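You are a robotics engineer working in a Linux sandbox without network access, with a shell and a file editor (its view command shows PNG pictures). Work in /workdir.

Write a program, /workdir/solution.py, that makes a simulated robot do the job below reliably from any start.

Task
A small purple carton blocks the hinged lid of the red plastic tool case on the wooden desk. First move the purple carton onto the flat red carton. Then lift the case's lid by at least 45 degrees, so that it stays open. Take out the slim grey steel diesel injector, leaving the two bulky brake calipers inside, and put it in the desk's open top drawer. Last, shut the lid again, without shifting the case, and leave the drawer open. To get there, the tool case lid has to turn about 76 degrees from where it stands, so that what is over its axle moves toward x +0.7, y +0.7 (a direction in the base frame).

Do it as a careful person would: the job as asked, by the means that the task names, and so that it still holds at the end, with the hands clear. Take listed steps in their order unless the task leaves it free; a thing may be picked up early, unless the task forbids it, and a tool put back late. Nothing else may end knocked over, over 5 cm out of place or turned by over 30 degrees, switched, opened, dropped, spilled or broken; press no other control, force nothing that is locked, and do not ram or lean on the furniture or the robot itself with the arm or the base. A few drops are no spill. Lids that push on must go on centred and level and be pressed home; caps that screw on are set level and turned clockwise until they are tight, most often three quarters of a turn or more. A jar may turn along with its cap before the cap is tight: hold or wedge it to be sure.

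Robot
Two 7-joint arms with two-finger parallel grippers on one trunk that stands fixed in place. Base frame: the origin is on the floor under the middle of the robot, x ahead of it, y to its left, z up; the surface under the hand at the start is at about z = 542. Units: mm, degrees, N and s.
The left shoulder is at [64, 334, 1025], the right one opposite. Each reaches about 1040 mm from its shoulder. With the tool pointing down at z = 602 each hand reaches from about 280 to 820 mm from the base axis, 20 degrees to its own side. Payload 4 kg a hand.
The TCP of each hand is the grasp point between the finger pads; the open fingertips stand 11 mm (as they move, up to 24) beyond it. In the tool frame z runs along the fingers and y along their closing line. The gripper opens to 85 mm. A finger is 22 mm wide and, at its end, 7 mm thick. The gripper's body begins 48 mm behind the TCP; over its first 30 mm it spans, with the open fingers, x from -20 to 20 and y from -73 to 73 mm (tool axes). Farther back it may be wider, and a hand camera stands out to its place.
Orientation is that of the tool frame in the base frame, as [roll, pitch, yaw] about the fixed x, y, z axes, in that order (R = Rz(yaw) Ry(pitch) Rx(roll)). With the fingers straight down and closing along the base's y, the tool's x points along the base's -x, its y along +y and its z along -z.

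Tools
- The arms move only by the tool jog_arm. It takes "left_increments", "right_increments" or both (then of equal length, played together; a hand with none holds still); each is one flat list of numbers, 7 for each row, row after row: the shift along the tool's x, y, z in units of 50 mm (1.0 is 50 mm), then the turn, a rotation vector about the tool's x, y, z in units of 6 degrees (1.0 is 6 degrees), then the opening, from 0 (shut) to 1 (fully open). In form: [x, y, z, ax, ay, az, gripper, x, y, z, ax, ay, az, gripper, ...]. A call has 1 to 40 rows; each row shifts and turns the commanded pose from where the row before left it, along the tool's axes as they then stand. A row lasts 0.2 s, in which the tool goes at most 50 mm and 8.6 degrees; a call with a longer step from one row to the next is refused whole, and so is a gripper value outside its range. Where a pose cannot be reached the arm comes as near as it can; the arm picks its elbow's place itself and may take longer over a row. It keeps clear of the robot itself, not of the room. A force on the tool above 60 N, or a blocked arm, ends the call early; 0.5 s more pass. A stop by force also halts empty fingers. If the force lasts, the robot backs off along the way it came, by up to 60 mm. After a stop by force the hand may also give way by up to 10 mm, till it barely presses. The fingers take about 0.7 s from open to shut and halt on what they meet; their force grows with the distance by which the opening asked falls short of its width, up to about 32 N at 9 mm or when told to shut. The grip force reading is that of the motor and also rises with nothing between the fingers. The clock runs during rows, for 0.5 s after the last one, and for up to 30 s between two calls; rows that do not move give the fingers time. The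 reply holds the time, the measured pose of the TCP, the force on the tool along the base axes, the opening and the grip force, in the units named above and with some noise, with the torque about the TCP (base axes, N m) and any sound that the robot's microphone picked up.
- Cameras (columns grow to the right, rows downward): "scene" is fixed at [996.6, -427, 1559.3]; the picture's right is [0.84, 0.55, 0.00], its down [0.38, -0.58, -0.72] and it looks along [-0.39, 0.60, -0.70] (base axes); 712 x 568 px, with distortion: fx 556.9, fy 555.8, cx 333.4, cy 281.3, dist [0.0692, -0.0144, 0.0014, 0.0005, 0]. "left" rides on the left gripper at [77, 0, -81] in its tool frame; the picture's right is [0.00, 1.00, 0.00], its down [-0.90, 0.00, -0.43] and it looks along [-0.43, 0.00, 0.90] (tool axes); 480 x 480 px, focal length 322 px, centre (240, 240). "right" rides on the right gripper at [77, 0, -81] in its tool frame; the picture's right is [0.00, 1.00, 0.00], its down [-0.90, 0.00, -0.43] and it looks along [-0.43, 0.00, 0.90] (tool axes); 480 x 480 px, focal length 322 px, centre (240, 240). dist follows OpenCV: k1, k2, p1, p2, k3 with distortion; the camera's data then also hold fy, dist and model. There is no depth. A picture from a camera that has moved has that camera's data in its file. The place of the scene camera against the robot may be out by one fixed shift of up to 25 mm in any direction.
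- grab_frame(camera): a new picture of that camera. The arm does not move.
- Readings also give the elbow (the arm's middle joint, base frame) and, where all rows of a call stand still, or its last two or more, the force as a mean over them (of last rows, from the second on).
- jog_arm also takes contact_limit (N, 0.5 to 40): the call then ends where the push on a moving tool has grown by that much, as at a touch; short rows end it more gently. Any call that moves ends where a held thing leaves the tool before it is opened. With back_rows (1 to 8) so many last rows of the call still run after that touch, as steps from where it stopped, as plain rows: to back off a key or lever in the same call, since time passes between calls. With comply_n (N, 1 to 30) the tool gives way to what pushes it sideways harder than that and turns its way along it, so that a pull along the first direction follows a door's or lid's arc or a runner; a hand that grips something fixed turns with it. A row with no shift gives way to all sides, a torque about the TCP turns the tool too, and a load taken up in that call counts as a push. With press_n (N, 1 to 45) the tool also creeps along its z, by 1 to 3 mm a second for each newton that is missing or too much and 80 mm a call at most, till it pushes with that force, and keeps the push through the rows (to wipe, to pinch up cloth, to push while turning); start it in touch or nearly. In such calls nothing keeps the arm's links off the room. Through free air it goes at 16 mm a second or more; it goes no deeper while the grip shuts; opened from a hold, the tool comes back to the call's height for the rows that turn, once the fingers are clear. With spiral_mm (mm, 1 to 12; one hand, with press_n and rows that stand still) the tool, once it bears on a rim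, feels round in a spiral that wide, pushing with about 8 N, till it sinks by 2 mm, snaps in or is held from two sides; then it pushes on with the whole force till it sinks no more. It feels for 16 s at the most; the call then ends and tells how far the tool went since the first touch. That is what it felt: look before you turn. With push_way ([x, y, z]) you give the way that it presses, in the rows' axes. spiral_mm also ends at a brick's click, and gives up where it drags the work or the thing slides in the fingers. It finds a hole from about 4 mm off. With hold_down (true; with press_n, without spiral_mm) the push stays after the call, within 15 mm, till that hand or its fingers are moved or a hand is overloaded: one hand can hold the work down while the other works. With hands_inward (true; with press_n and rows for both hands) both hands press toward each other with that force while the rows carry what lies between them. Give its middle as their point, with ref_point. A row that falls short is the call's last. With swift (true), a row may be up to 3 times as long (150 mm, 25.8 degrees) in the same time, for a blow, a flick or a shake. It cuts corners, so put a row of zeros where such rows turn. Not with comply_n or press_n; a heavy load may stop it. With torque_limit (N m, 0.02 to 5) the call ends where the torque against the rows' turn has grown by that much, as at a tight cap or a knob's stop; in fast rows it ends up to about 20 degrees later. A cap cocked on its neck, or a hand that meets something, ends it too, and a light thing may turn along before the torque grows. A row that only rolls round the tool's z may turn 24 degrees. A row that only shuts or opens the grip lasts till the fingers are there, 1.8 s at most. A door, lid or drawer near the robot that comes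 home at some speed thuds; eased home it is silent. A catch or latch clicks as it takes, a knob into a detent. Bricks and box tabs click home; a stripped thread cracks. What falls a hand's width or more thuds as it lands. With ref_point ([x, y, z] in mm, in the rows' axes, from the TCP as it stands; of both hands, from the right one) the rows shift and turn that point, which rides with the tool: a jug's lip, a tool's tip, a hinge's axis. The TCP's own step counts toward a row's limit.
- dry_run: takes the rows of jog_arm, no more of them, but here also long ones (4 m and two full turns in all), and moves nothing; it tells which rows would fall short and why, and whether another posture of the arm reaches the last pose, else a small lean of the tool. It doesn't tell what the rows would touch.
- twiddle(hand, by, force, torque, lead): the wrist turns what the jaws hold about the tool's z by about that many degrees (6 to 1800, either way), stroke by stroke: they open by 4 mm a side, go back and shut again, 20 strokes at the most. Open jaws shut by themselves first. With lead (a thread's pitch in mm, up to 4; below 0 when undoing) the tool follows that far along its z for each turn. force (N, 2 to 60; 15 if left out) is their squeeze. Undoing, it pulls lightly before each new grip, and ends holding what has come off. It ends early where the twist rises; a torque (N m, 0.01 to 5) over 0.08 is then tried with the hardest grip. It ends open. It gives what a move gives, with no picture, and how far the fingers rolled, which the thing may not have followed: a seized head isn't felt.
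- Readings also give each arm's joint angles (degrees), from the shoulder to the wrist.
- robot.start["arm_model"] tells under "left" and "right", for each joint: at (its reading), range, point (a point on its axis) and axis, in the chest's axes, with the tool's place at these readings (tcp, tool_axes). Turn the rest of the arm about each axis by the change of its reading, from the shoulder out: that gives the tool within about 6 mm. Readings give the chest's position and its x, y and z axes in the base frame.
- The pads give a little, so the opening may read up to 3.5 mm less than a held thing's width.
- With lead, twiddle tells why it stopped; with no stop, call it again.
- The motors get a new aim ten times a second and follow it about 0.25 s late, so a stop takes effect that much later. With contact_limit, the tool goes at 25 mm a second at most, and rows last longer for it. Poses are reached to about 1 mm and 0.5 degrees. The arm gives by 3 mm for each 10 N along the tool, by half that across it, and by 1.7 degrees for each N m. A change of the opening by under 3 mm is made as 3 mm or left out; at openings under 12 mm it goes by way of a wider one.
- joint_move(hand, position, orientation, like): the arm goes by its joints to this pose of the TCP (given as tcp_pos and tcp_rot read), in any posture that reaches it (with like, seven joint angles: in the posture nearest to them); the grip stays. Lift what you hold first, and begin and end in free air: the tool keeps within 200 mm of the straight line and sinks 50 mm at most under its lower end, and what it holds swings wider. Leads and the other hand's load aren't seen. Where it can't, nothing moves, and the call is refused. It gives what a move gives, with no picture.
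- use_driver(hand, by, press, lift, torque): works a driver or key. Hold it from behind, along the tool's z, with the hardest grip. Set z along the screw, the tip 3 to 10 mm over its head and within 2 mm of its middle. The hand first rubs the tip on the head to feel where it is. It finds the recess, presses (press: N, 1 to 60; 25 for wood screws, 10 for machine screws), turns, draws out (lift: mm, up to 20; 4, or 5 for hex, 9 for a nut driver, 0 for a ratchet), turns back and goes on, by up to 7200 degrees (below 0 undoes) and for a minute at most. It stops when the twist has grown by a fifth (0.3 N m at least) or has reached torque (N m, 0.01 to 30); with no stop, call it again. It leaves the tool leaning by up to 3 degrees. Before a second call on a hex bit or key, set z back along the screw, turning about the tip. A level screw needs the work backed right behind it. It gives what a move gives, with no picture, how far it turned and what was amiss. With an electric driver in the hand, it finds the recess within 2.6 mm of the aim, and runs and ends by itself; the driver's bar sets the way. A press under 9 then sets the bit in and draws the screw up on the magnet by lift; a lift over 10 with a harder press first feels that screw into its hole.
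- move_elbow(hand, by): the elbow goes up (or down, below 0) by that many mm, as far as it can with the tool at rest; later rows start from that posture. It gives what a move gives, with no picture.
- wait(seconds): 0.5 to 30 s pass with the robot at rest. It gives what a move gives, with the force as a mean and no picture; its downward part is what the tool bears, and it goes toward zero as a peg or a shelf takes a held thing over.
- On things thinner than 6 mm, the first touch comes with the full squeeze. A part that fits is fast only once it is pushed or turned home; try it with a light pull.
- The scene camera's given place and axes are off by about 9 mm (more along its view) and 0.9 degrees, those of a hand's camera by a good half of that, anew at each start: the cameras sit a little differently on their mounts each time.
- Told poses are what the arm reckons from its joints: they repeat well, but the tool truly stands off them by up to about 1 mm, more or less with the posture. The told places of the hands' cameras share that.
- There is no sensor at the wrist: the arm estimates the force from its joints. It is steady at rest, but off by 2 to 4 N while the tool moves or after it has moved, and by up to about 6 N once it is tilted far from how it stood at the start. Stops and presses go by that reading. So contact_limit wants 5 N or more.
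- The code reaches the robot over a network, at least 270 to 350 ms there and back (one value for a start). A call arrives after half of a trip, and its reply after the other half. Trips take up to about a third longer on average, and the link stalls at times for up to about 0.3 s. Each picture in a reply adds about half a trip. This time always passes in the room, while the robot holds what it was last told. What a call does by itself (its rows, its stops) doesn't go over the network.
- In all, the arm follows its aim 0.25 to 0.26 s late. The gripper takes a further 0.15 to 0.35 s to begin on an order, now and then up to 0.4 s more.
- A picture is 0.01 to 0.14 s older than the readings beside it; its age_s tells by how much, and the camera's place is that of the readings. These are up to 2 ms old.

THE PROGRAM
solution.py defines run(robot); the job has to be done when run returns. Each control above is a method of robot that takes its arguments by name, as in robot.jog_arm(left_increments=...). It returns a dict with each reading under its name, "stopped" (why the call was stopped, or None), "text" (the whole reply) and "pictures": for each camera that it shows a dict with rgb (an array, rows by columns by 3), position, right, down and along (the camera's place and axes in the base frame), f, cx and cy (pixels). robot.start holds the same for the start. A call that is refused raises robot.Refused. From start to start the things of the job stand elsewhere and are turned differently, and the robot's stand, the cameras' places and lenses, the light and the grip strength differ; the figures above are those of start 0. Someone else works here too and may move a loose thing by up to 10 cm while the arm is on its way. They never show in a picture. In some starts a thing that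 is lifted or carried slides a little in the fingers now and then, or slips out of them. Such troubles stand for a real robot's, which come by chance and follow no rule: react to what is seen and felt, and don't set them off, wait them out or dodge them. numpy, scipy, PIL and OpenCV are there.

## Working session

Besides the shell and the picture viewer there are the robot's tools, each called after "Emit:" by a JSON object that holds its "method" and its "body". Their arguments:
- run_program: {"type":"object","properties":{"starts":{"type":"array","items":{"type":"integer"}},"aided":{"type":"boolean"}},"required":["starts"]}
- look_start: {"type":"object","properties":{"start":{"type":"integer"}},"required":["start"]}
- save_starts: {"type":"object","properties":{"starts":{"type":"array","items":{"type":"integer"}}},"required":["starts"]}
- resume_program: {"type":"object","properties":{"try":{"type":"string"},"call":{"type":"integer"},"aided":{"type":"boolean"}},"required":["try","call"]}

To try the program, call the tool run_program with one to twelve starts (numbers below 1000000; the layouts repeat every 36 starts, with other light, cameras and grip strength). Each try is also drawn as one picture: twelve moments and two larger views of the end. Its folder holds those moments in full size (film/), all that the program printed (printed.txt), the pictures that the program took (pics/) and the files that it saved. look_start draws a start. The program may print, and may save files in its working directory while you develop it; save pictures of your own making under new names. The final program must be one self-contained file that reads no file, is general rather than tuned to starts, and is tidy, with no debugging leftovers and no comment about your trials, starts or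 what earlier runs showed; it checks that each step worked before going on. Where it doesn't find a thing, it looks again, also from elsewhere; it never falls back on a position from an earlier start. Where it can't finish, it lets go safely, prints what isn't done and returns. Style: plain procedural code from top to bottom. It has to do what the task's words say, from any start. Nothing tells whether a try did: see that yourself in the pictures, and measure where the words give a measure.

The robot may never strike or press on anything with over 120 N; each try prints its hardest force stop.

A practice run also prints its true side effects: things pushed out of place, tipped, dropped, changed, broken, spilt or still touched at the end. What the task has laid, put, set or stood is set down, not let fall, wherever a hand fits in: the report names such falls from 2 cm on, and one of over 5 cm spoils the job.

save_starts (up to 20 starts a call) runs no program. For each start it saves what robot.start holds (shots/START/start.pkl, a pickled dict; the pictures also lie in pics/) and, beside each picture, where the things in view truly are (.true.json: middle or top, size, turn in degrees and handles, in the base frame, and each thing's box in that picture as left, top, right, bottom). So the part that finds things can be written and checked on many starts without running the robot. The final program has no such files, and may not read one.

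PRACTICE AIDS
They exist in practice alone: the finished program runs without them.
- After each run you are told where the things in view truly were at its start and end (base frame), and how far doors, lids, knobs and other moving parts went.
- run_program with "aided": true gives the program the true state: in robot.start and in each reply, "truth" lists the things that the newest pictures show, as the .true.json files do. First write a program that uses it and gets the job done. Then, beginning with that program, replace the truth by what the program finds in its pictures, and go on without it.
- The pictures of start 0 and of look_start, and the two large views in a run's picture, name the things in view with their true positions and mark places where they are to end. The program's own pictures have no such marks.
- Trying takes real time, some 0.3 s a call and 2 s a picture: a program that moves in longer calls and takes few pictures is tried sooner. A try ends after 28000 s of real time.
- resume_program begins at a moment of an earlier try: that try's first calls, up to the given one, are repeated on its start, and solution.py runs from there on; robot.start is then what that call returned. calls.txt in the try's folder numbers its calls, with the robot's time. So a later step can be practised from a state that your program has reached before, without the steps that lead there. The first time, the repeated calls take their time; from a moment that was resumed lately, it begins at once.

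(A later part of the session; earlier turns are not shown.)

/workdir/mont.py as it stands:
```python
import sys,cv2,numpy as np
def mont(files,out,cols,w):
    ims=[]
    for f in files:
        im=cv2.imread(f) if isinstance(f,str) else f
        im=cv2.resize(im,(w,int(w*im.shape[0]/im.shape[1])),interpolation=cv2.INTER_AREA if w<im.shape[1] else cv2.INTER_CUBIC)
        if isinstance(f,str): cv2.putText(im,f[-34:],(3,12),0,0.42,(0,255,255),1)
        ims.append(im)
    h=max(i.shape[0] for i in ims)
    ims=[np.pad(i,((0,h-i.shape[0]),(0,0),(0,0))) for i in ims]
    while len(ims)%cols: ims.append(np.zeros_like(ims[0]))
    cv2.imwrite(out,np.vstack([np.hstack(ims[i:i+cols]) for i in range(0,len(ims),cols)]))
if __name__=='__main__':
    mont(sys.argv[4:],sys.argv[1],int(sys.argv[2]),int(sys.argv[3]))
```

```bash
cd /workdir; cat > show.py <<'E'
import pickle,json,glob,sys
import numpy as np
def truth(s):
    th={}
    for c in ['scene','left','right']:
        for t in json.load(open(f'shots/{s}/pics/000_{c}.true.json'))['things']:
            th[t['name']]=t
    return th
if __name__=='__main__':
  for s in map(int,sys.argv[1:]):
    d=pickle.load(open(f'shots/{s}/start.pkl','rb'))
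    th=truth(s)
    p=th['box of stem seals'];r=th['box of piston rings'];l=th['tool case lid'];dr=th['wooden desk top drawer']
    ax=np.array(l['axis'][:2]);ax/=np.linalg.norm(ax);u=np.array([ax[1],-ax[0]])
    o=np.array(dr['top'][:2])
    f=lambda q:np.round([(np.array(q[:2])-o)@u,(np.array(q[:2])-o)@ax]).astype(int).tolist()
    print(s,'yaw',round(np.degrees(np.arctan2(u[1],u[0]))),'drawer',dr['top'],'lid',l['centre'],'| rel drawer: lid',f(l['centre']),'P',f(p['centre']),'R',f(r['centre']),'base',f([0,0]),[k for k in th if k not in('box of stem seals','box of piston rings','tool case lid','wooden desk top drawer','brake caliper','can of copper grease')], p['size']==[80,50,50],r['size']==[100,100,35])
E
python3 show.py $(seq 0 35); python3 mont.py /tmp/m1.png 6 320 $(for i in $(seq 0 11); do echo shots/$i/pics/000_right.png shots/$i/pics/000_left.png; done)
```

```text
0 yaw 45 drawer [531.0, 45.0, 542.0] lid [855.0, 77.0, 830.0] | rel drawer: lid [252, -206] P [257, -134] R [241, 81] base [-407, 344] [] True True
1 yaw 45 drawer [602.0, 45.0, 542.0] lid [855.0, 77.0, 830.0] | rel drawer: lid [202, -156] P [122, -256] R [121, 175] base [-457, 394] [] True True
2 yaw 0 drawer [458.0, -344.0, 542.0] lid [760.0, -550.0, 830.0] | rel drawer: lid [302, -206] P [336, -273] R [196, 115] base [-458, 344] [] True True
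3 yaw 45 drawer [531.0, 45.0, 542.0] lid [875.0, -15.0, 830.0] | rel drawer: lid [201, -286] P [234, -267] R [100, -13] base [-407, 344] [] True True
4 yaw 0 drawer [457.0, -344.0, 542.0] lid [777.0, -550.0, 830.0] | rel drawer: lid [320, -206] P [294, -121] R [169, 71] base [-457, 344] [] True True
5 yaw 45 drawer [531.0, 45.0, 542.0] lid [886.0, 108.0, 830.0] | rel drawer: lid [296, -206] P [272, -170] R [187, 54] base [-407, 344] [] True True
6 yaw 0 drawer [458.0, -394.0, 542.0] lid [659.0, -636.0, 830.0] | rel drawer: lid [201, -242] P [110, -339] R [141, 38] base [-458, 394] [] True True
7 yaw 45 drawer [673.0, 45.0, 542.0] lid [934.0, 67.0, 830.0] | rel drawer: lid [200, -169] P [137, -119] R [185, 71] base [-508, 444] [] True True
8 yaw 0 drawer [557.0, -394.0, 542.0] lid [842.0, -600.0, 830.0] | rel drawer: lid [285, -206] P [295, -274] R [217, 64] base [-557, 394] [] True True
9 yaw 45 drawer [567.0, 80.0, 542.0] lid [835.0, 57.0, 830.0] | rel drawer: lid [173, -206] P [184, -92] R [98, 82] base [-457, 344] [] True True
10 yaw 0 drawer [407.0, -344.0, 542.0] lid [648.0, -550.0, 830.0] | rel drawer: lid [241, -206] P [170, -188] R [95, 62] base [-407, 344] [] True True
11 yaw 45 drawer [531.0, 45.0, 542.0] lid [894.0, 116.0, 830.0] | rel drawer: lid [307, -206] P [220, -124] R [214, 112] base [-407, 344] [] True True
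12 yaw 45 drawer [531.0, 45.0, 542.0] lid [797.0, 63.0, 830.0] | rel drawer: lid [201, -175] P [178, -219] R [88, 166] base [-407, 344] [] True True
13 yaw 45 drawer [567.0, 9.0, 542.0] lid [826.0, -22.0, 830.0] | rel drawer: lid [161, -205] P [91, -195] R [73, 115] base [-407, 395] [] True True
14 yaw 45 drawer [531.0, 45.0, 542.0] lid [843.0, 65.0, 830.0] | rel drawer: lid [235, -206] P [169, -257] R [64, 58] base [-407, 344] [] True True
15 yaw 45 drawer [531.0, 45.0, 542.0] lid [910.0, 132.0, 830.0] | rel drawer: lid [330, -206] P [255, -257] R [187, 100] base [-407, 344] [] True True
16 yaw 45 drawer [531.0, 45.0, 542.0] lid [869.0, -8.0, 830.0] | rel drawer: lid [202, -276] P [168, -151] R [166, 170] base [-407, 344] [] True True
17 yaw 45 drawer [531.0, 45.0, 542.0] lid [791.0, 13.0, 830.0] | rel drawer: lid [161, -206] P [194, -316] R [103, 142] base [-407, 344] [] True True
18 yaw 45 drawer [602.0, 45.0, 542.0] lid [859.0, 10.0, 830.0] | rel drawer: lid [157, -206] P [142, -135] R [158, 83] base [-457, 394] [] True True
19 yaw 45 drawer [567.0, 9.0, 542.0] lid [890.0, 41.0, 830.0] | rel drawer: lid [251, -206] P [268, -175] R [156, 84] base [-407, 395] [] True True
20 yaw 0 drawer [508.0, -444.0, 542.0] lid [709.0, -708.0, 830.0] | rel drawer: lid [201, -264] P [267, -321] R [89, 15] base [-508, 444] [] True True
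21 yaw 45 drawer [531.0, 45.0, 542.0] lid [890.0, 112.0, 830.0] | rel drawer: lid [301, -206] P [250, -199] R [139, 168] base [-407, 344] [] True True
22 yaw 45 drawer [673.0, 45.0, 542.0] lid [939.0, 63.0, 830.0] | rel drawer: lid [201, -175] P [252, -144] R [93, 56] base [-508, 444] [] True True
23 yaw 45 drawer [531.0, 45.0, 542.0] lid [913.0, 135.0, 830.0] | rel drawer: lid [334, -206] P [395, -229] R [226, 117] base [-407, 344] [] True True
24 yaw 45 drawer [531.0, 45.0, 542.0] lid [881.0, 103.0, 830.0] | rel drawer: lid [288, -206] P [305, -139] R [71, 110] base [-407, 344] [] True True
25 yaw 45 drawer [567.0, 80.0, 542.0] lid [812.0, 34.0, 830.0] | rel drawer: lid [141, -206] P [202, -168] R [62, 138] base [-457, 344] [] True True
26 yaw 45 drawer [567.0, 9.0, 542.0] lid [877.0, 28.0, 830.0] | rel drawer: lid [233, -206] P [211, -180] R [114, 128] base [-407, 395] [] True True
27 yaw 45 drawer [531.0, 45.0, 542.0] lid [879.0, -19.0, 830.0] | rel drawer: lid [201, -291] P [175, -330] R [199, -34] base [-407, 344] [] True True
28 yaw 45 drawer [602.0, 115.0, 542.0] lid [985.0, 207.0, 830.0] | rel drawer: lid [336, -206] P [402, -88] R [180, 123] base [-507, 344] [] True True
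29 yaw 45 drawer [567.0, 80.0, 542.0] lid [915.0, 137.0, 830.0] | rel drawer: lid [286, -206] P [245, -159] R [119, 14] base [-457, 344] [] True True
30 yaw 45 drawer [531.0, 45.0, 542.0] lid [859.0, 81.0, 830.0] | rel drawer: lid [257, -206] P [320, -105] R [153, 92] base [-407, 344] [] True True
31 yaw 0 drawer [408.0, -344.0, 542.0] lid [706.0, -550.0, 830.0] | rel drawer: lid [298, -206] P [365, -143] R [194, 115] base [-408, 344] [] True True
32 yaw 45 drawer [531.0, 45.0, 542.0] lid [883.0, -22.0, 830.0] | rel drawer: lid [202, -296] P [247, -267] R [86, 173] base [-407, 344] [] True True
33 yaw 45 drawer [567.0, 9.0, 542.0] lid [888.0, 39.0, 830.0] | rel drawer: lid [248, -206] P [158, -163] R [200, 81] base [-407, 395] [] True True
34 yaw 45 drawer [531.0, 45.0, 542.0] lid [783.0, 77.0, 830.0] | rel drawer: lid [201, -156] P [180, -194] R [102, 133] base [-407, 344] [] True True
35 yaw 45 drawer [567.0, 80.0, 542.0] lid [911.0, 20.0, 830.0] | rel drawer: lid [201, -286] P [250, -214] R [156, -16] base [-457, 344] [] True True
```

View /tmp/m1.png

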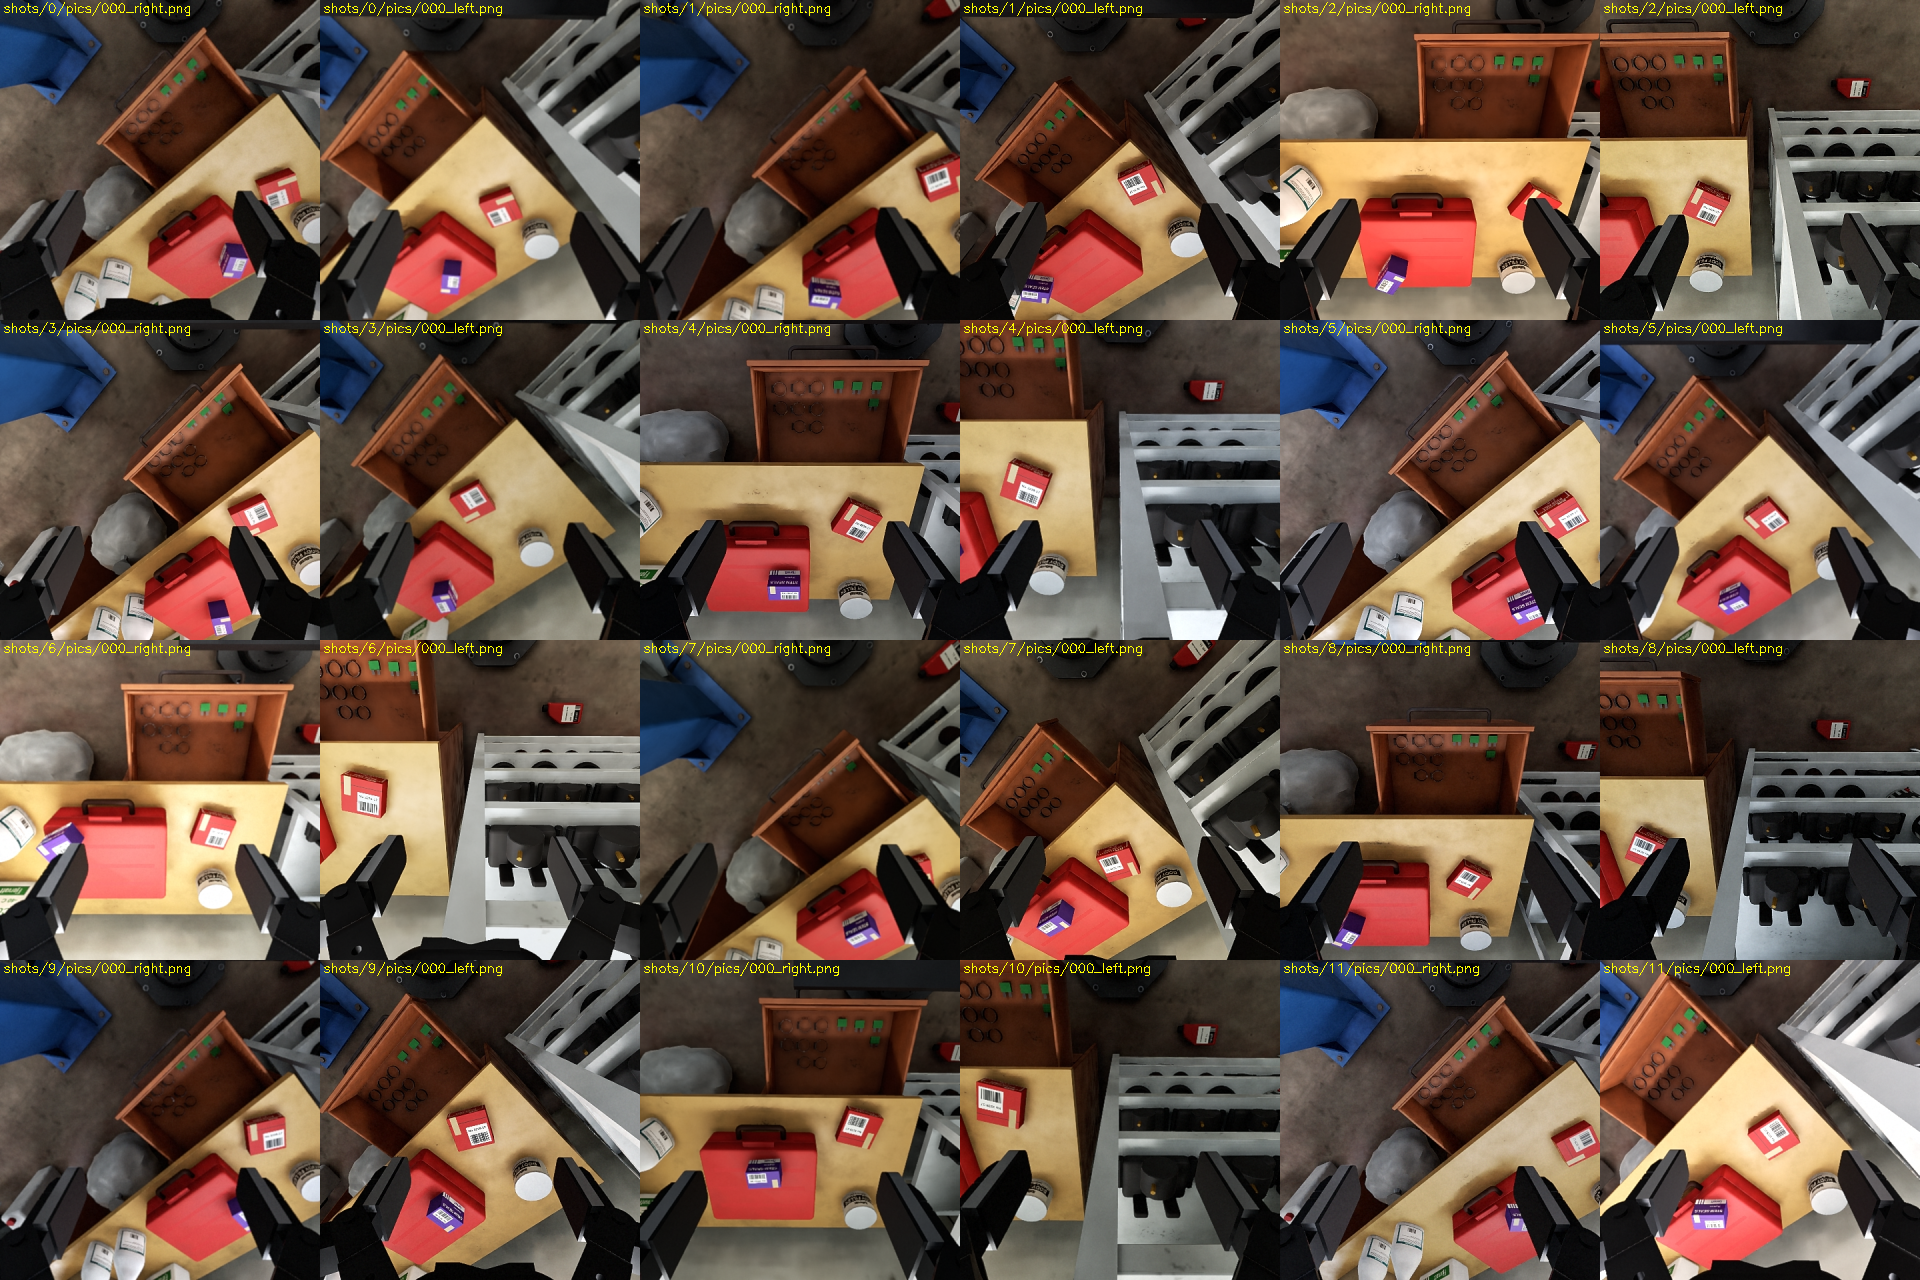

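```bash
cd /workdir; cat > /tmp/z.py <<'E'
import cv2,json,sys
sys.path.insert(0,'/workdir')
from mont import mont
ims=[]
for s in [0,4,8,10,16,19]:
    im=cv2.imread(f'shots/{s}/pics/000_scene.png')
    t=[t for t in json.load(open(f'shots/{s}/pics/000_scene.true.json'))['things'] if t['name']=='tool case lid'][0]
    l,tp,r,b=t['box']; cx,cy=(l+r)//2,(tp+b)//2+15;h=150
    im=cv2.copyMakeBorder(im,200,200,200,200,0)
    ims.append(im[200+cy-h:200+cy+h,200+cx-h:200+cx+h])
mont(ims,'/tmp/m1.png',3,640)
E
python3 /tmp/z.py
```

```text
(no output)
```

View /tmp/m1.png

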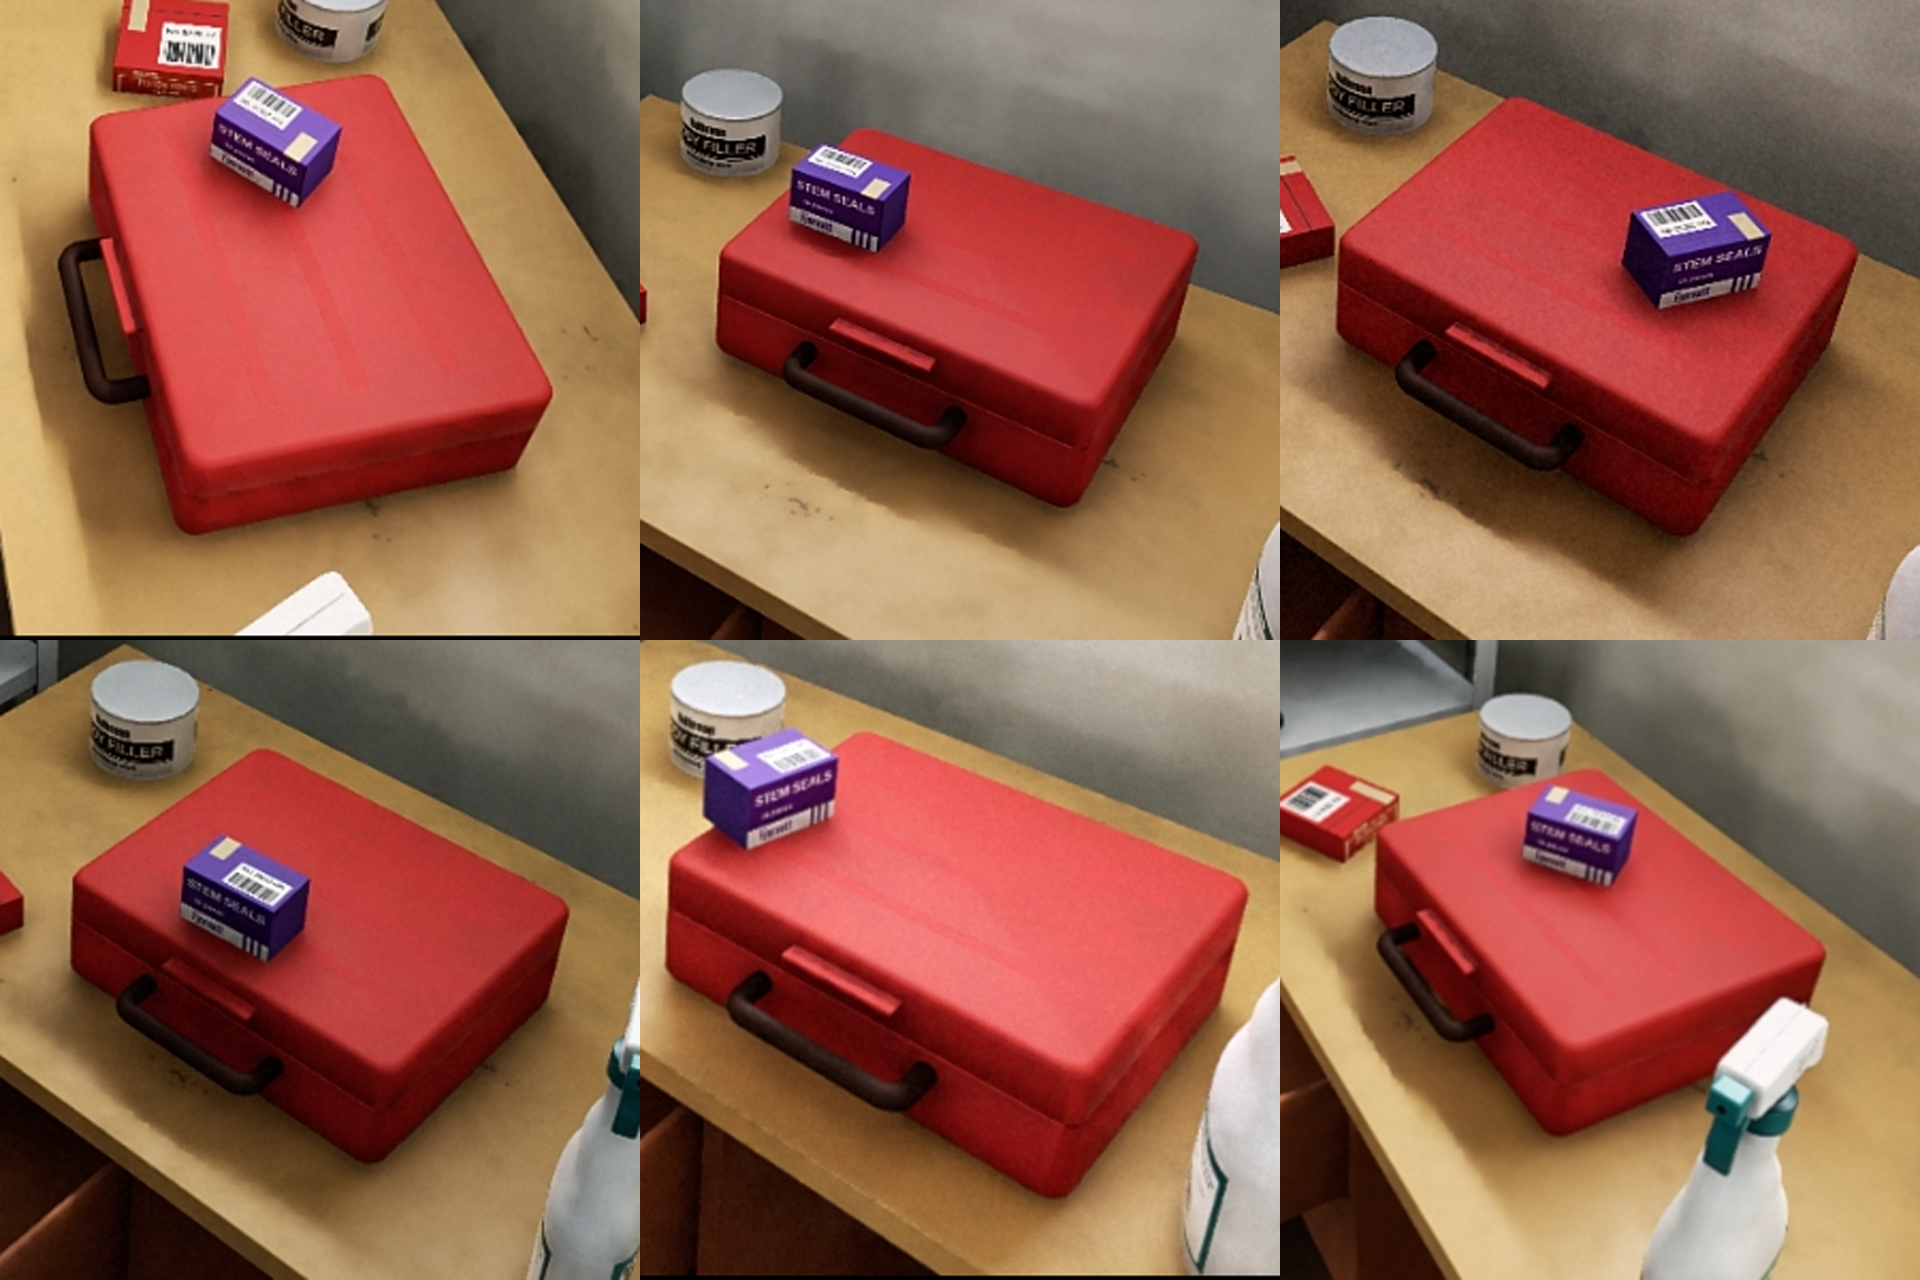

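```bash
cd /workdir; cat > dev.py <<'E'
import pickle,json,cv2,numpy as np
from show import truth
from mont import mont
def load(s): return pickle.load(open(f'/workdir/shots/{s}/start.pkl','rb'))
def proj(pic,P):
    d=np.asarray(P,float)-pic['position']
    z=d@np.asarray(pic['along']);x=d@np.asarray(pic['right'])/z;y=d@np.asarray(pic['down'])/z
    if 'dist' in pic:
        k1,k2,p1,p2,k3=pic['dist'];r=x*x+y*y;g=1+k1*r+k2*r*r+k3*r**3
        x,y=x*g+2*p1*x*y+p2*(r+2*x*x),y*g+p1*(r+2*y*y)+2*p2*x*y
    return np.stack([pic['cx']+pic['f']*x,pic['cy']+pic.get('fy',pic['f'])*y],-1)
def frame(s):
    th=truth(s);l=th['tool case lid'];ax=np.array(l['axis']);ax/=np.linalg.norm(ax);u=np.array([ax[1],-ax[0],0])
    o=np.array(th['wooden desk top drawer']['top'])*[1,1,0]
    return o,u,ax
def ortho(pic,o,u,v,z,ur,vr,sc=1.0,grid=100):
    U=np.arange(ur[1],ur[0],-sc);V=np.arange(vr[1],vr[0],-sc)
    P=o+U[:,None,None]*u+V[None,:,None]*v+[0,0,z]
    px=proj(pic,P).astype(np.float32)
    im=cv2.remap(pic['rgb'][...,::-1].copy(),px[...,0],px[...,1],cv2.INTER_LINEAR)
    if grid:
      for a in range(int(np.ceil(ur[0]/grid))*grid,ur[1],grid):
        y=int((ur[1]-a)/sc);im[y:y+1,::4]=(255,255,0);cv2.putText(im,str(a),(0,y-2),0,.4,(0,255,255))
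      for a in range(int(np.ceil(vr[0]/grid))*grid,vr[1],grid):
        x=int((vr[1]-a)/sc);im[::4,x:x+1]=(255,255,0);cv2.putText(im,str(a),(x+2,10),0,.4,(0,255,255))
    return im
E
cat > /tmp/z.py <<'E'
import sys;sys.path.insert(0,'/workdir')
from dev import *
print({load(s)['pictures']['scene'].get('model') for s in range(36)},{load(s)['pictures']['scene']['rgb'].shape for s in range(36)},sorted({load(s)['pictures']['left']['f'] for s in range(36)}))
ims=[]
for s,c in [(2,'right'),(2,'left'),(11,'scene'),(13,'scene')]:
    ims.append(ortho(load(s)['pictures'][c],*frame(s),740,(-450,750),(-900,700),2))
mont(ims,'/tmp/m1.png',2,800)
from scipy.spatial.transform import Rotation as Ro
for s in range(12):
  d=load(s)
  for h in ['left','right']:
    R=Ro.from_euler('xyz',d[h+'_tcp_rot'],degrees=True).as_matrix();p=d['pictures'][h]
    print(s,h,np.round(R.T@(p['position']-d[h+'_tcp_pos']),1),np.round(R.T@p['along'],3),p['f'],p['rgb'].shape)
E
python3 /tmp/z.py
```

```text
{'radial'} {(568, 712, 3)} [321.5]
0 left [ 75.3   0.1 -80. ] [-0.433  0.001  0.901] 321.5 (480, 480, 3)
0 right [ 76.1   0.3 -81.4] [-0.433  0.002  0.901] 321.5 (480, 480, 3)
1 left [ 75.7   0.1 -80. ] [-0.43  -0.001  0.903] 321.5 (480, 480, 3)
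1 right [ 76.1   0.2 -81.3] [-0.431 -0.001  0.902] 321.5 (480, 480, 3)
2 left [ 75.3   0.2 -79.8] [-0.43  -0.     0.903] 321.5 (480, 480, 3)
2 right [ 76.3  -0.  -81.3] [-0.43  -0.     0.903] 321.5 (480, 480, 3)
3 left [ 75.5   0.3 -80.2] [-0.429 -0.     0.903] 321.5 (480, 480, 3)
3 right [ 76.    0.2 -81.5] [-0.429 -0.     0.904] 321.5 (480, 480, 3)
4 left [ 75.5   0.3 -79.9] [-0.431 -0.001  0.903] 321.5 (480, 480, 3)
4 right [ 76.3   0.2 -81.6] [-0.43  -0.     0.903] 321.5 (480, 480, 3)
5 left [ 75.2   0.4 -80. ] [-0.431 -0.     0.902] 321.5 (480, 480, 3)
5 right [ 76.3   0.3 -81.6] [-0.431 -0.     0.902] 321.5 (480, 480, 3)
6 left [ 75.5   0.1 -80.1] [-0.431 -0.     0.902] 321.5 (480, 480, 3)
6 right [ 76.3   0.1 -81.5] [-0.43   0.     0.903] 321.5 (480, 480, 3)
7 left [ 75.2   0.2 -80. ] [-0.43  -0.001  0.903] 321.5 (480, 480, 3)
7 right [ 76.2   0.1 -81.6] [-0.43   0.     0.903] 321.5 (480, 480, 3)
8 left [ 75.3  -0.2 -80.2] [-0.431 -0.     0.902] 321.5 (480, 480, 3)
8 right [ 76.4   0.1 -81.3] [-0.43   0.     0.903] 321.5 (480, 480, 3)
9 left [ 75.6   0.  -79.9] [-0.431 -0.001  0.902] 321.5 (480, 480, 3)
9 right [ 76.3   0.1 -81.2] [-0.43  -0.     0.903] 321.5 (480, 480, 3)
10 left [ 75.9   0.2 -79.7] [-0.431  0.     0.902] 321.5 (480, 480, 3)
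10 right [ 76.3   0.3 -81.5] [-0.432  0.001  0.902] 321.5 (480, 480, 3)
11 left [ 75.2   0.3 -79.8] [-0.431  0.     0.902] 321.5 (480, 480, 3)
11 right [ 76.1   0.1 -81.3] [-0.431  0.001  0.902] 321.5 (480, 480, 3)
```

View /tmp/m1.png

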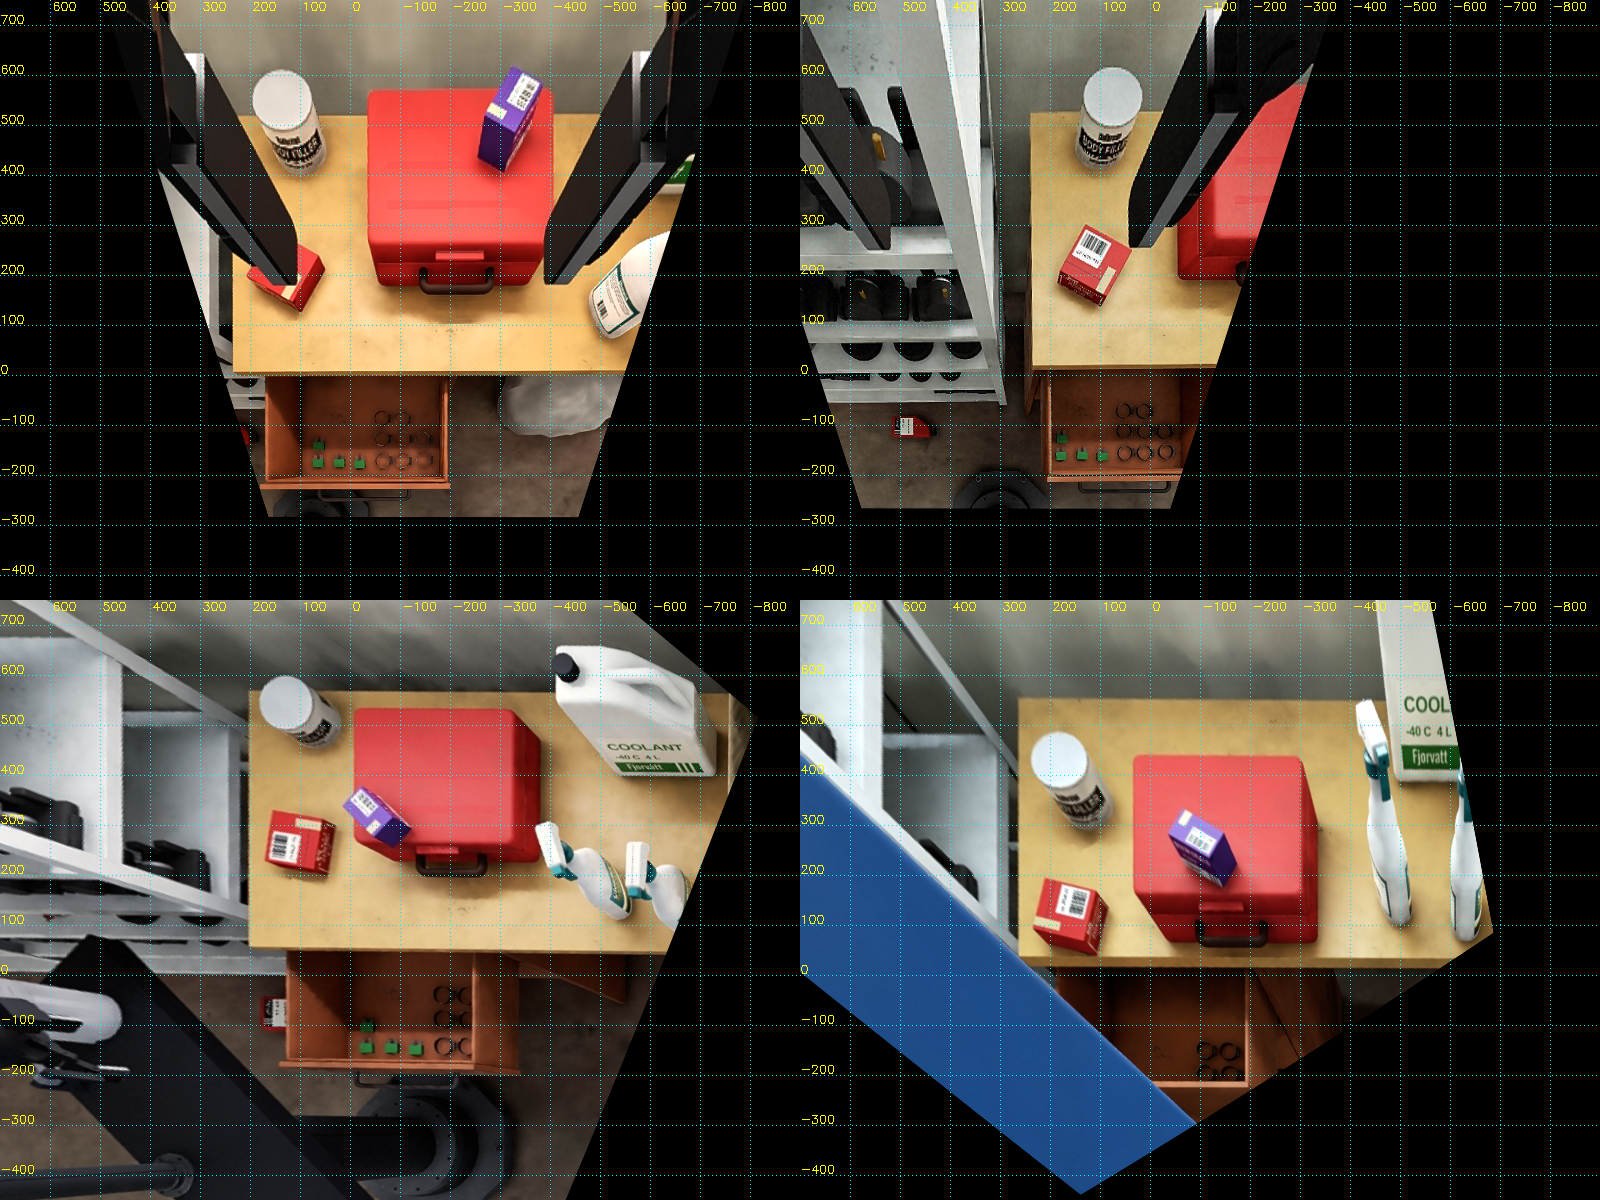

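```bash
cd /workdir; mkdir -p exp; cat > exp/base.py <<'E'
import numpy as np, cv2, pickle
from scipy.spatial.transform import Rotation as Rot
UP=np.array([0,0,1.])
S={}
def unit(v):
    v=np.asarray(v,float);return v/np.linalg.norm(v)
def pose(h):
    r=S['r'];return np.array(r[h+'_tcp_pos'],float),Rot.from_euler('xyz',r[h+'_tcp_rot'],degrees=True).as_matrix()
def tool(az,tilt,roll=0):
    return Rot.from_euler('ZYZ',[az,180-tilt,180+roll],degrees=True).as_matrix()
def rows_for(p,R,way,grip,step=45,turn=8):
    rows=[]
    for q,Q in way:
        rv=Rot.from_matrix(R.T@Q).as_rotvec();n=int(max(1,np.ceil(np.linalg.norm(q-p)/step),np.ceil(np.degrees(np.linalg.norm(rv))/turn)))
        d=(q-p)/n;dR=Rot.from_rotvec(rv/n).as_matrix()
        for i in range(n):
            rows.append([*(R.T@d/50),*(np.degrees(rv)/n/6),grip]);R=R@dR
        p=q
    return rows
def log(tag,h):
    r=S['r'];print(tag,h,'t',r['clock'],r[h+'_tcp_pos'],r[h+'_tcp_rot'],'F',r[h+'_force'],'op',r[h+'_opening'],r[h+'_finger_force'],'q',r[h+'_joint angles'],r['stopped'],[l for l in r['text'].split('\n') if not l.startswith(('left','right','chest','clock'))])
def move(robot,h,way,grip,step=45,turn=8,tag='',**kw):
    rows=rows_for(*pose(h),way,grip,step,turn)
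    for i in range(0,len(rows),40):
        S['r']=robot.jog_arm(**{h+'_increments':[float(x) for r in rows[i:i+40] for x in r]},**kw)
        if S['r']['stopped']:break
    p,R=pose(h);log(tag+' err %s %.2f'%(np.round(p-way[-1][0],1),np.degrees(Rot.from_matrix(R.T@way[-1][1]).magnitude())),h)
    return S['r']
def grip(robot,h,g):
    S['r']=robot.jog_arm(**{h+'_increments':[0,0,0,0,0,0,g]*2});log('grip',h)
def thing(r,n):
    t=r['truth'];t=t['things'] if isinstance(t,dict) else t
    return next((x for x in t if x['name']==n),None)
E
cat > exp/e1.py <<'E'
def run(robot):
    S['r']=robot.start;h='right'
    P=thing(robot.start,'box of stem seals');Rd=thing(robot.start,'box of piston rings');L=thing(robot.start,'tool case lid')
    v=unit(L['axis']);u=np.cross(v,UP);piv=np.array(L['pivot']);yaw=np.degrees(np.arctan2(u[1],u[0]))
    p,R=pose(h)
    d=robot.dry_run(right_increments=[0,0,0,0,0,15,1,0,0,0,0,0,15,1]);print(d)
    d=robot.dry_run(right_increments=[0,0,0,0,0,-15,1,0,0,0,0,0,-15,1,12,0,0,0,0,0,1]);print(d)
    Rz=lambda a:Rot.from_euler('z',a,degrees=True).as_matrix()
    r=move(robot,h,[(p,R@Rz(-90)),(p,R@Rz(-180))],1,tag='roll');print(list(r.keys()),list(r['pictures']))
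    c=np.array(P['centre'])
    az=(P['yaw']+20+90)%180-90-20
    move(robot,h,[(piv-u*250+UP*300,tool(yaw,25))],1,tag='look')
    g=robot.grab_frame(camera='right');print(list(g.keys()),g['text'])
    Q=tool(az,10)
    move(robot,h,[(c+UP*120,Q)],1,tag='pre');robot.grab_frame(camera='right')
    move(robot,h,[(c+UP*10,Q)],1,tag='down',step=25);robot.grab_frame(camera='right')
    for w in (56,52,49,46): grip(robot,h,w/85)
    move(robot,h,[(c+UP*40,Q)],46/85,tag='up',step=25);robot.grab_frame(camera='right')
    t=np.array(Rd['centre']);t[2]=c[2]+40
    move(robot,h,[(t,Q)],46/85,tag='over');robot.grab_frame(camera='right')
    t[2]=775+25+10+10
    move(robot,h,[(t,Q)],46/85,tag='low',step=25)
    move(robot,h,[(t-UP*16,Q)],46/85,tag='touch',step=2,contact_limit=6)
    grip(robot,h,1)
    move(robot,h,[(t+UP*150,Q)],1,tag='away');robot.grab_frame(camera='right')
    Q=tool(yaw-20,50)
    def lidpt(a,r,z):
        a=np.radians(a);return piv+(-u*np.cos(a)+UP*np.sin(a))*r+(u*np.sin(a)+UP*np.cos(a))*z
    tips=np.array([[sx*11,sy*7,24] for sx in(-1,1) for sy in(-1,1)])@Q.T
    tip=tips[np.argmax(tips@u)]
    move(robot,h,[(lidpt(0,330,100)-tip,Q)],1,tag='front');robot.grab_frame(camera='right')
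    move(robot,h,[(lidpt(0,280,8)-tip,Q)],0,tag='front2',step=20);robot.grab_frame(camera='right');robot.grab_frame(camera='scene')
    move(robot,h,[(lidpt(0,240,8)-tip,Q)],0,tag='probe',step=1.5,contact_limit=6);robot.grab_frame(camera='right')
    p,R=pose(h);r0=-(p+tip-piv)@u;print('face r',r0)
    r0+=4
    move(robot,h,[(lidpt(0,r0,8)-tip,Q)],0,tag='back')
    a0=0
    for a in (3,6,10,20,12,30,40,50,42,60,70,62,80):
        move(robot,h,[(lidpt(b,r0,8)-tip,Q) for b in np.linspace(a0,a,7)[1:]],0,tag='arc %d'%a);a0=a
        g=robot.grab_frame(camera='scene');print('   lid',thing(g,'tool case lid'))
    move(robot,h,[(piv-u*280+UP*230,tool(yaw,45))],1,tag='look in')
    g=robot.grab_frame(camera='right');print(g['truth'])
    move(robot,h,[(piv-u*200+UP*120,tool(yaw,30))],1,tag='look in')
    g=robot.grab_frame(camera='right')
E
cat exp/base.py exp/e1.py > solution.py
```

```text
(no output)
```

Emit:
{"method": "run_program", "body": {"starts": [2], "aided": true}}

```text
start 2: the program ran to its end; ended at 88 s after 60 calls; force stops 0; side effects: none; picture: runs/003_start2/film.png
truly, at the start (base frame, mm): box of stem seals middle [794.0, -617.0, 864.0], turned -30.0 degrees; box of piston rings middle [654.0, -229.0, 757.0], turned 61.0 degrees; tool case lid middle [760.0, -550.0, 830.0], turned to -0.0 degrees (shut 0.0, open 105.0); wooden desk top drawer top [458.0, -344.0, 542.0], turned -90.0 degrees; brake caliper middle [622.0, 69.0, 957.0], turned -90.0 degrees; can of copper grease middle [608.0, 218.0, 1249.0], turned -89.0 degrees; brake caliper middle [622.0, 220.0, 957.0], turned -89.0 degrees
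truly, at the end (base frame, mm): box of stem seals middle [711.0, -578.0, 864.0], turned -29.0 degrees; box of piston rings middle [654.0, -229.0, 757.0], turned 61.0 degrees; tool case lid middle [760.0, -550.0, 830.0], turned to -0.0 degrees (shut 0.0, open 105.0); wooden desk top drawer top [458.0, -344.0, 542.0], turned -90.0 degrees; tool case middle [737.0, -550.0, 770.0], turned -90.0 degrees; spray bottle middle [580.0, -850.0, 875.0], turned 20.0 degrees; second spray bottle trigger middle [546.0, -863.0, 965.0], turned to -0.0 degrees (shut 0.0, open 20.0); brake caliper middle [622.0, 69.0, 957.0], turned -90.0 degrees; can of copper grease middle [608.0, 218.0, 1249.0], turned -89.0 degrees; tin of body filler middle [909.0, -249.0, 775.0], turned -88.0 degrees; canister of coolant middle [860.0, -950.0, 876.0], turned -90.0 degrees; brake caliper middle [622.0, 220.0, 957.0], turned -89.0 degrees
truly, parts that move: tool case lid turns from 0 (shut) to 105 (open) degrees: -0 at the start, -0 to -0 on the way, -0 at the end; second spray bottle trigger turns from 0 (shut) to 20 (open) degrees: -0 at the start, -0 to -0 on the way, -0 at the end; wooden desk top drawer slides from 0 (shut) to 332 (open) mm: 260 at the start, 260 to 260 on the way, 260 at the end; wooden desk bottom drawer slides from 0 (shut) to 332 (open) mm: 0 at the start, 0 to 0 on the way, 0 at the end
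0, -550.0, 830.0], 'handles': [[628.0, -550.0, 824.0]], 'moves': 'turns', 'axis': [0.0, 1.0, 0.0], 'pivot': [886.0, -550.0, 799.0], 'now': -0.0, 'shut_open': [0.0, 105.0]}
arc 80 err [-0.1  0.6  0.1] 0.34 right t 81.0 [818.9, -547.3, 1082.6] [-179.6, -49.8, -20.2] F [2.8, 2.9, 0.3] op 0.0 19.8 q [-15.1, 36.5, -1.2, 68.5, 10.9, 25.7, -13.2] None []
   lid {'name': 'tool case lid', 'centre': [760.0, -550.0, 830.0], 'handles': [[628.0, -550.0, 824.0]], 'moves': 'turns', 'axis': [0.0, 1.0, 0.0], 'pivot': [886.0, -550.0, 799.0], 'now': -0.0, 'shut_open': [0.0, 105.0]}
look in err [ 1.   1.2 -0.3] 0.26 right t 84.2 [607.0, -548.8, 1028.7] [179.7, -45.1, 0.1] F [2.3, 1.2, -0.2] op 85.2 0.1 q [-70.6, 27.5, -52.2, 104.5, 3.1, 16.6, 27.3] None []
[{'name': 'box of stem seals', 'centre': [711.0, -578.0, 864.0], 'size': [80.0, 50.0, 50.0], 'yaw': -29.0, 'tilt': 0, 'foot_top_z': [839.0, 889.0]}, {'name': 'box of piston rings', 'centre': [654.0, -229.0, 757.0], 'size': [100.0, 100.0, 35.0], 'yaw': 61.0, 'tilt': 0, 'foot_top_z': [740.0, 775.0]}, {'name': 'tool case lid', 'centre': [760.0, -550.0, 830.0], 'handles': [[628.0, -550.0, 824.0]], 'moves': 'turns', 'axis': [0.0, 1.0, 0.0], 'pivot': [886.0, -550.0, 799.0], 'now': -0.0, 'shut_open': [0.0, 105.0]}, {'name': 'wooden desk top drawer', 'top': [458.0, -344.0, 542.0], 'size': [376.0, 405.0], 'yaw': -90.0}, {'name': 'tool case', 'centre': [737.0, -550.0, 770.0], 'size': [300.0, 298.0, 60.0], 'yaw': -90.0, 'tilt': 0, 'foot_top_z': [740.0, 800.0]}, {'name': 'second spray bottle trigger', 'centre': [546.0, -863.0, 965.0], 'handles': [[539.0, -865.0, 960.0]], 'moves': 'turns', 'axis': [0.34, -0.94, 0.0], 'pivot': [549.0, -861.0, 988.0], 'now': -0.0, 'shut_open': [0.0, 20.0]}, {'name': 'spray bottle', 'centre': [580.0, -850.0, 875.0], 'size':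 [111.0, 58.0, 270.0], 'yaw': 20.0, 'tilt': 0, 'foot_top_z': [740.0, 1010.0]}, {'name': 'brake caliper', 'centre': [622.0, 69.0, 957.0], 'size': [120.0, 95.0, 74.0], 'yaw': -90.0, 'tilt': 0, 'foot_top_z': [920.0, 994.0]}, {'name': 'can of copper grease', 'centre': [608.0, 218.0, 1249.0], 'size': [65.0, 65.0, 218.0], 'yaw': -89.0, 'tilt': 0, 'foot_top_z': [1140.0, 1358.0]}, {'name': 'brake caliper', 'centre': [622.0, 220.0, 957.0], 'size': [120.0, 95.0, 74.0], 'yaw': -89.0, 'tilt': 0, 'foot_top_z': [920.0, 994.0]}]
look in err [-1.  -1.3  0.4] 0.14 right t 87.2 [685.0, -551.3, 919.4] [179.9, -29.9, 0.1] F [1.9, 2.1, -0.8] op 84.8 0.1 q [-41.2, 40.8, -27.4, 84.6, 11.7, 30.3, 15.5] None []
```

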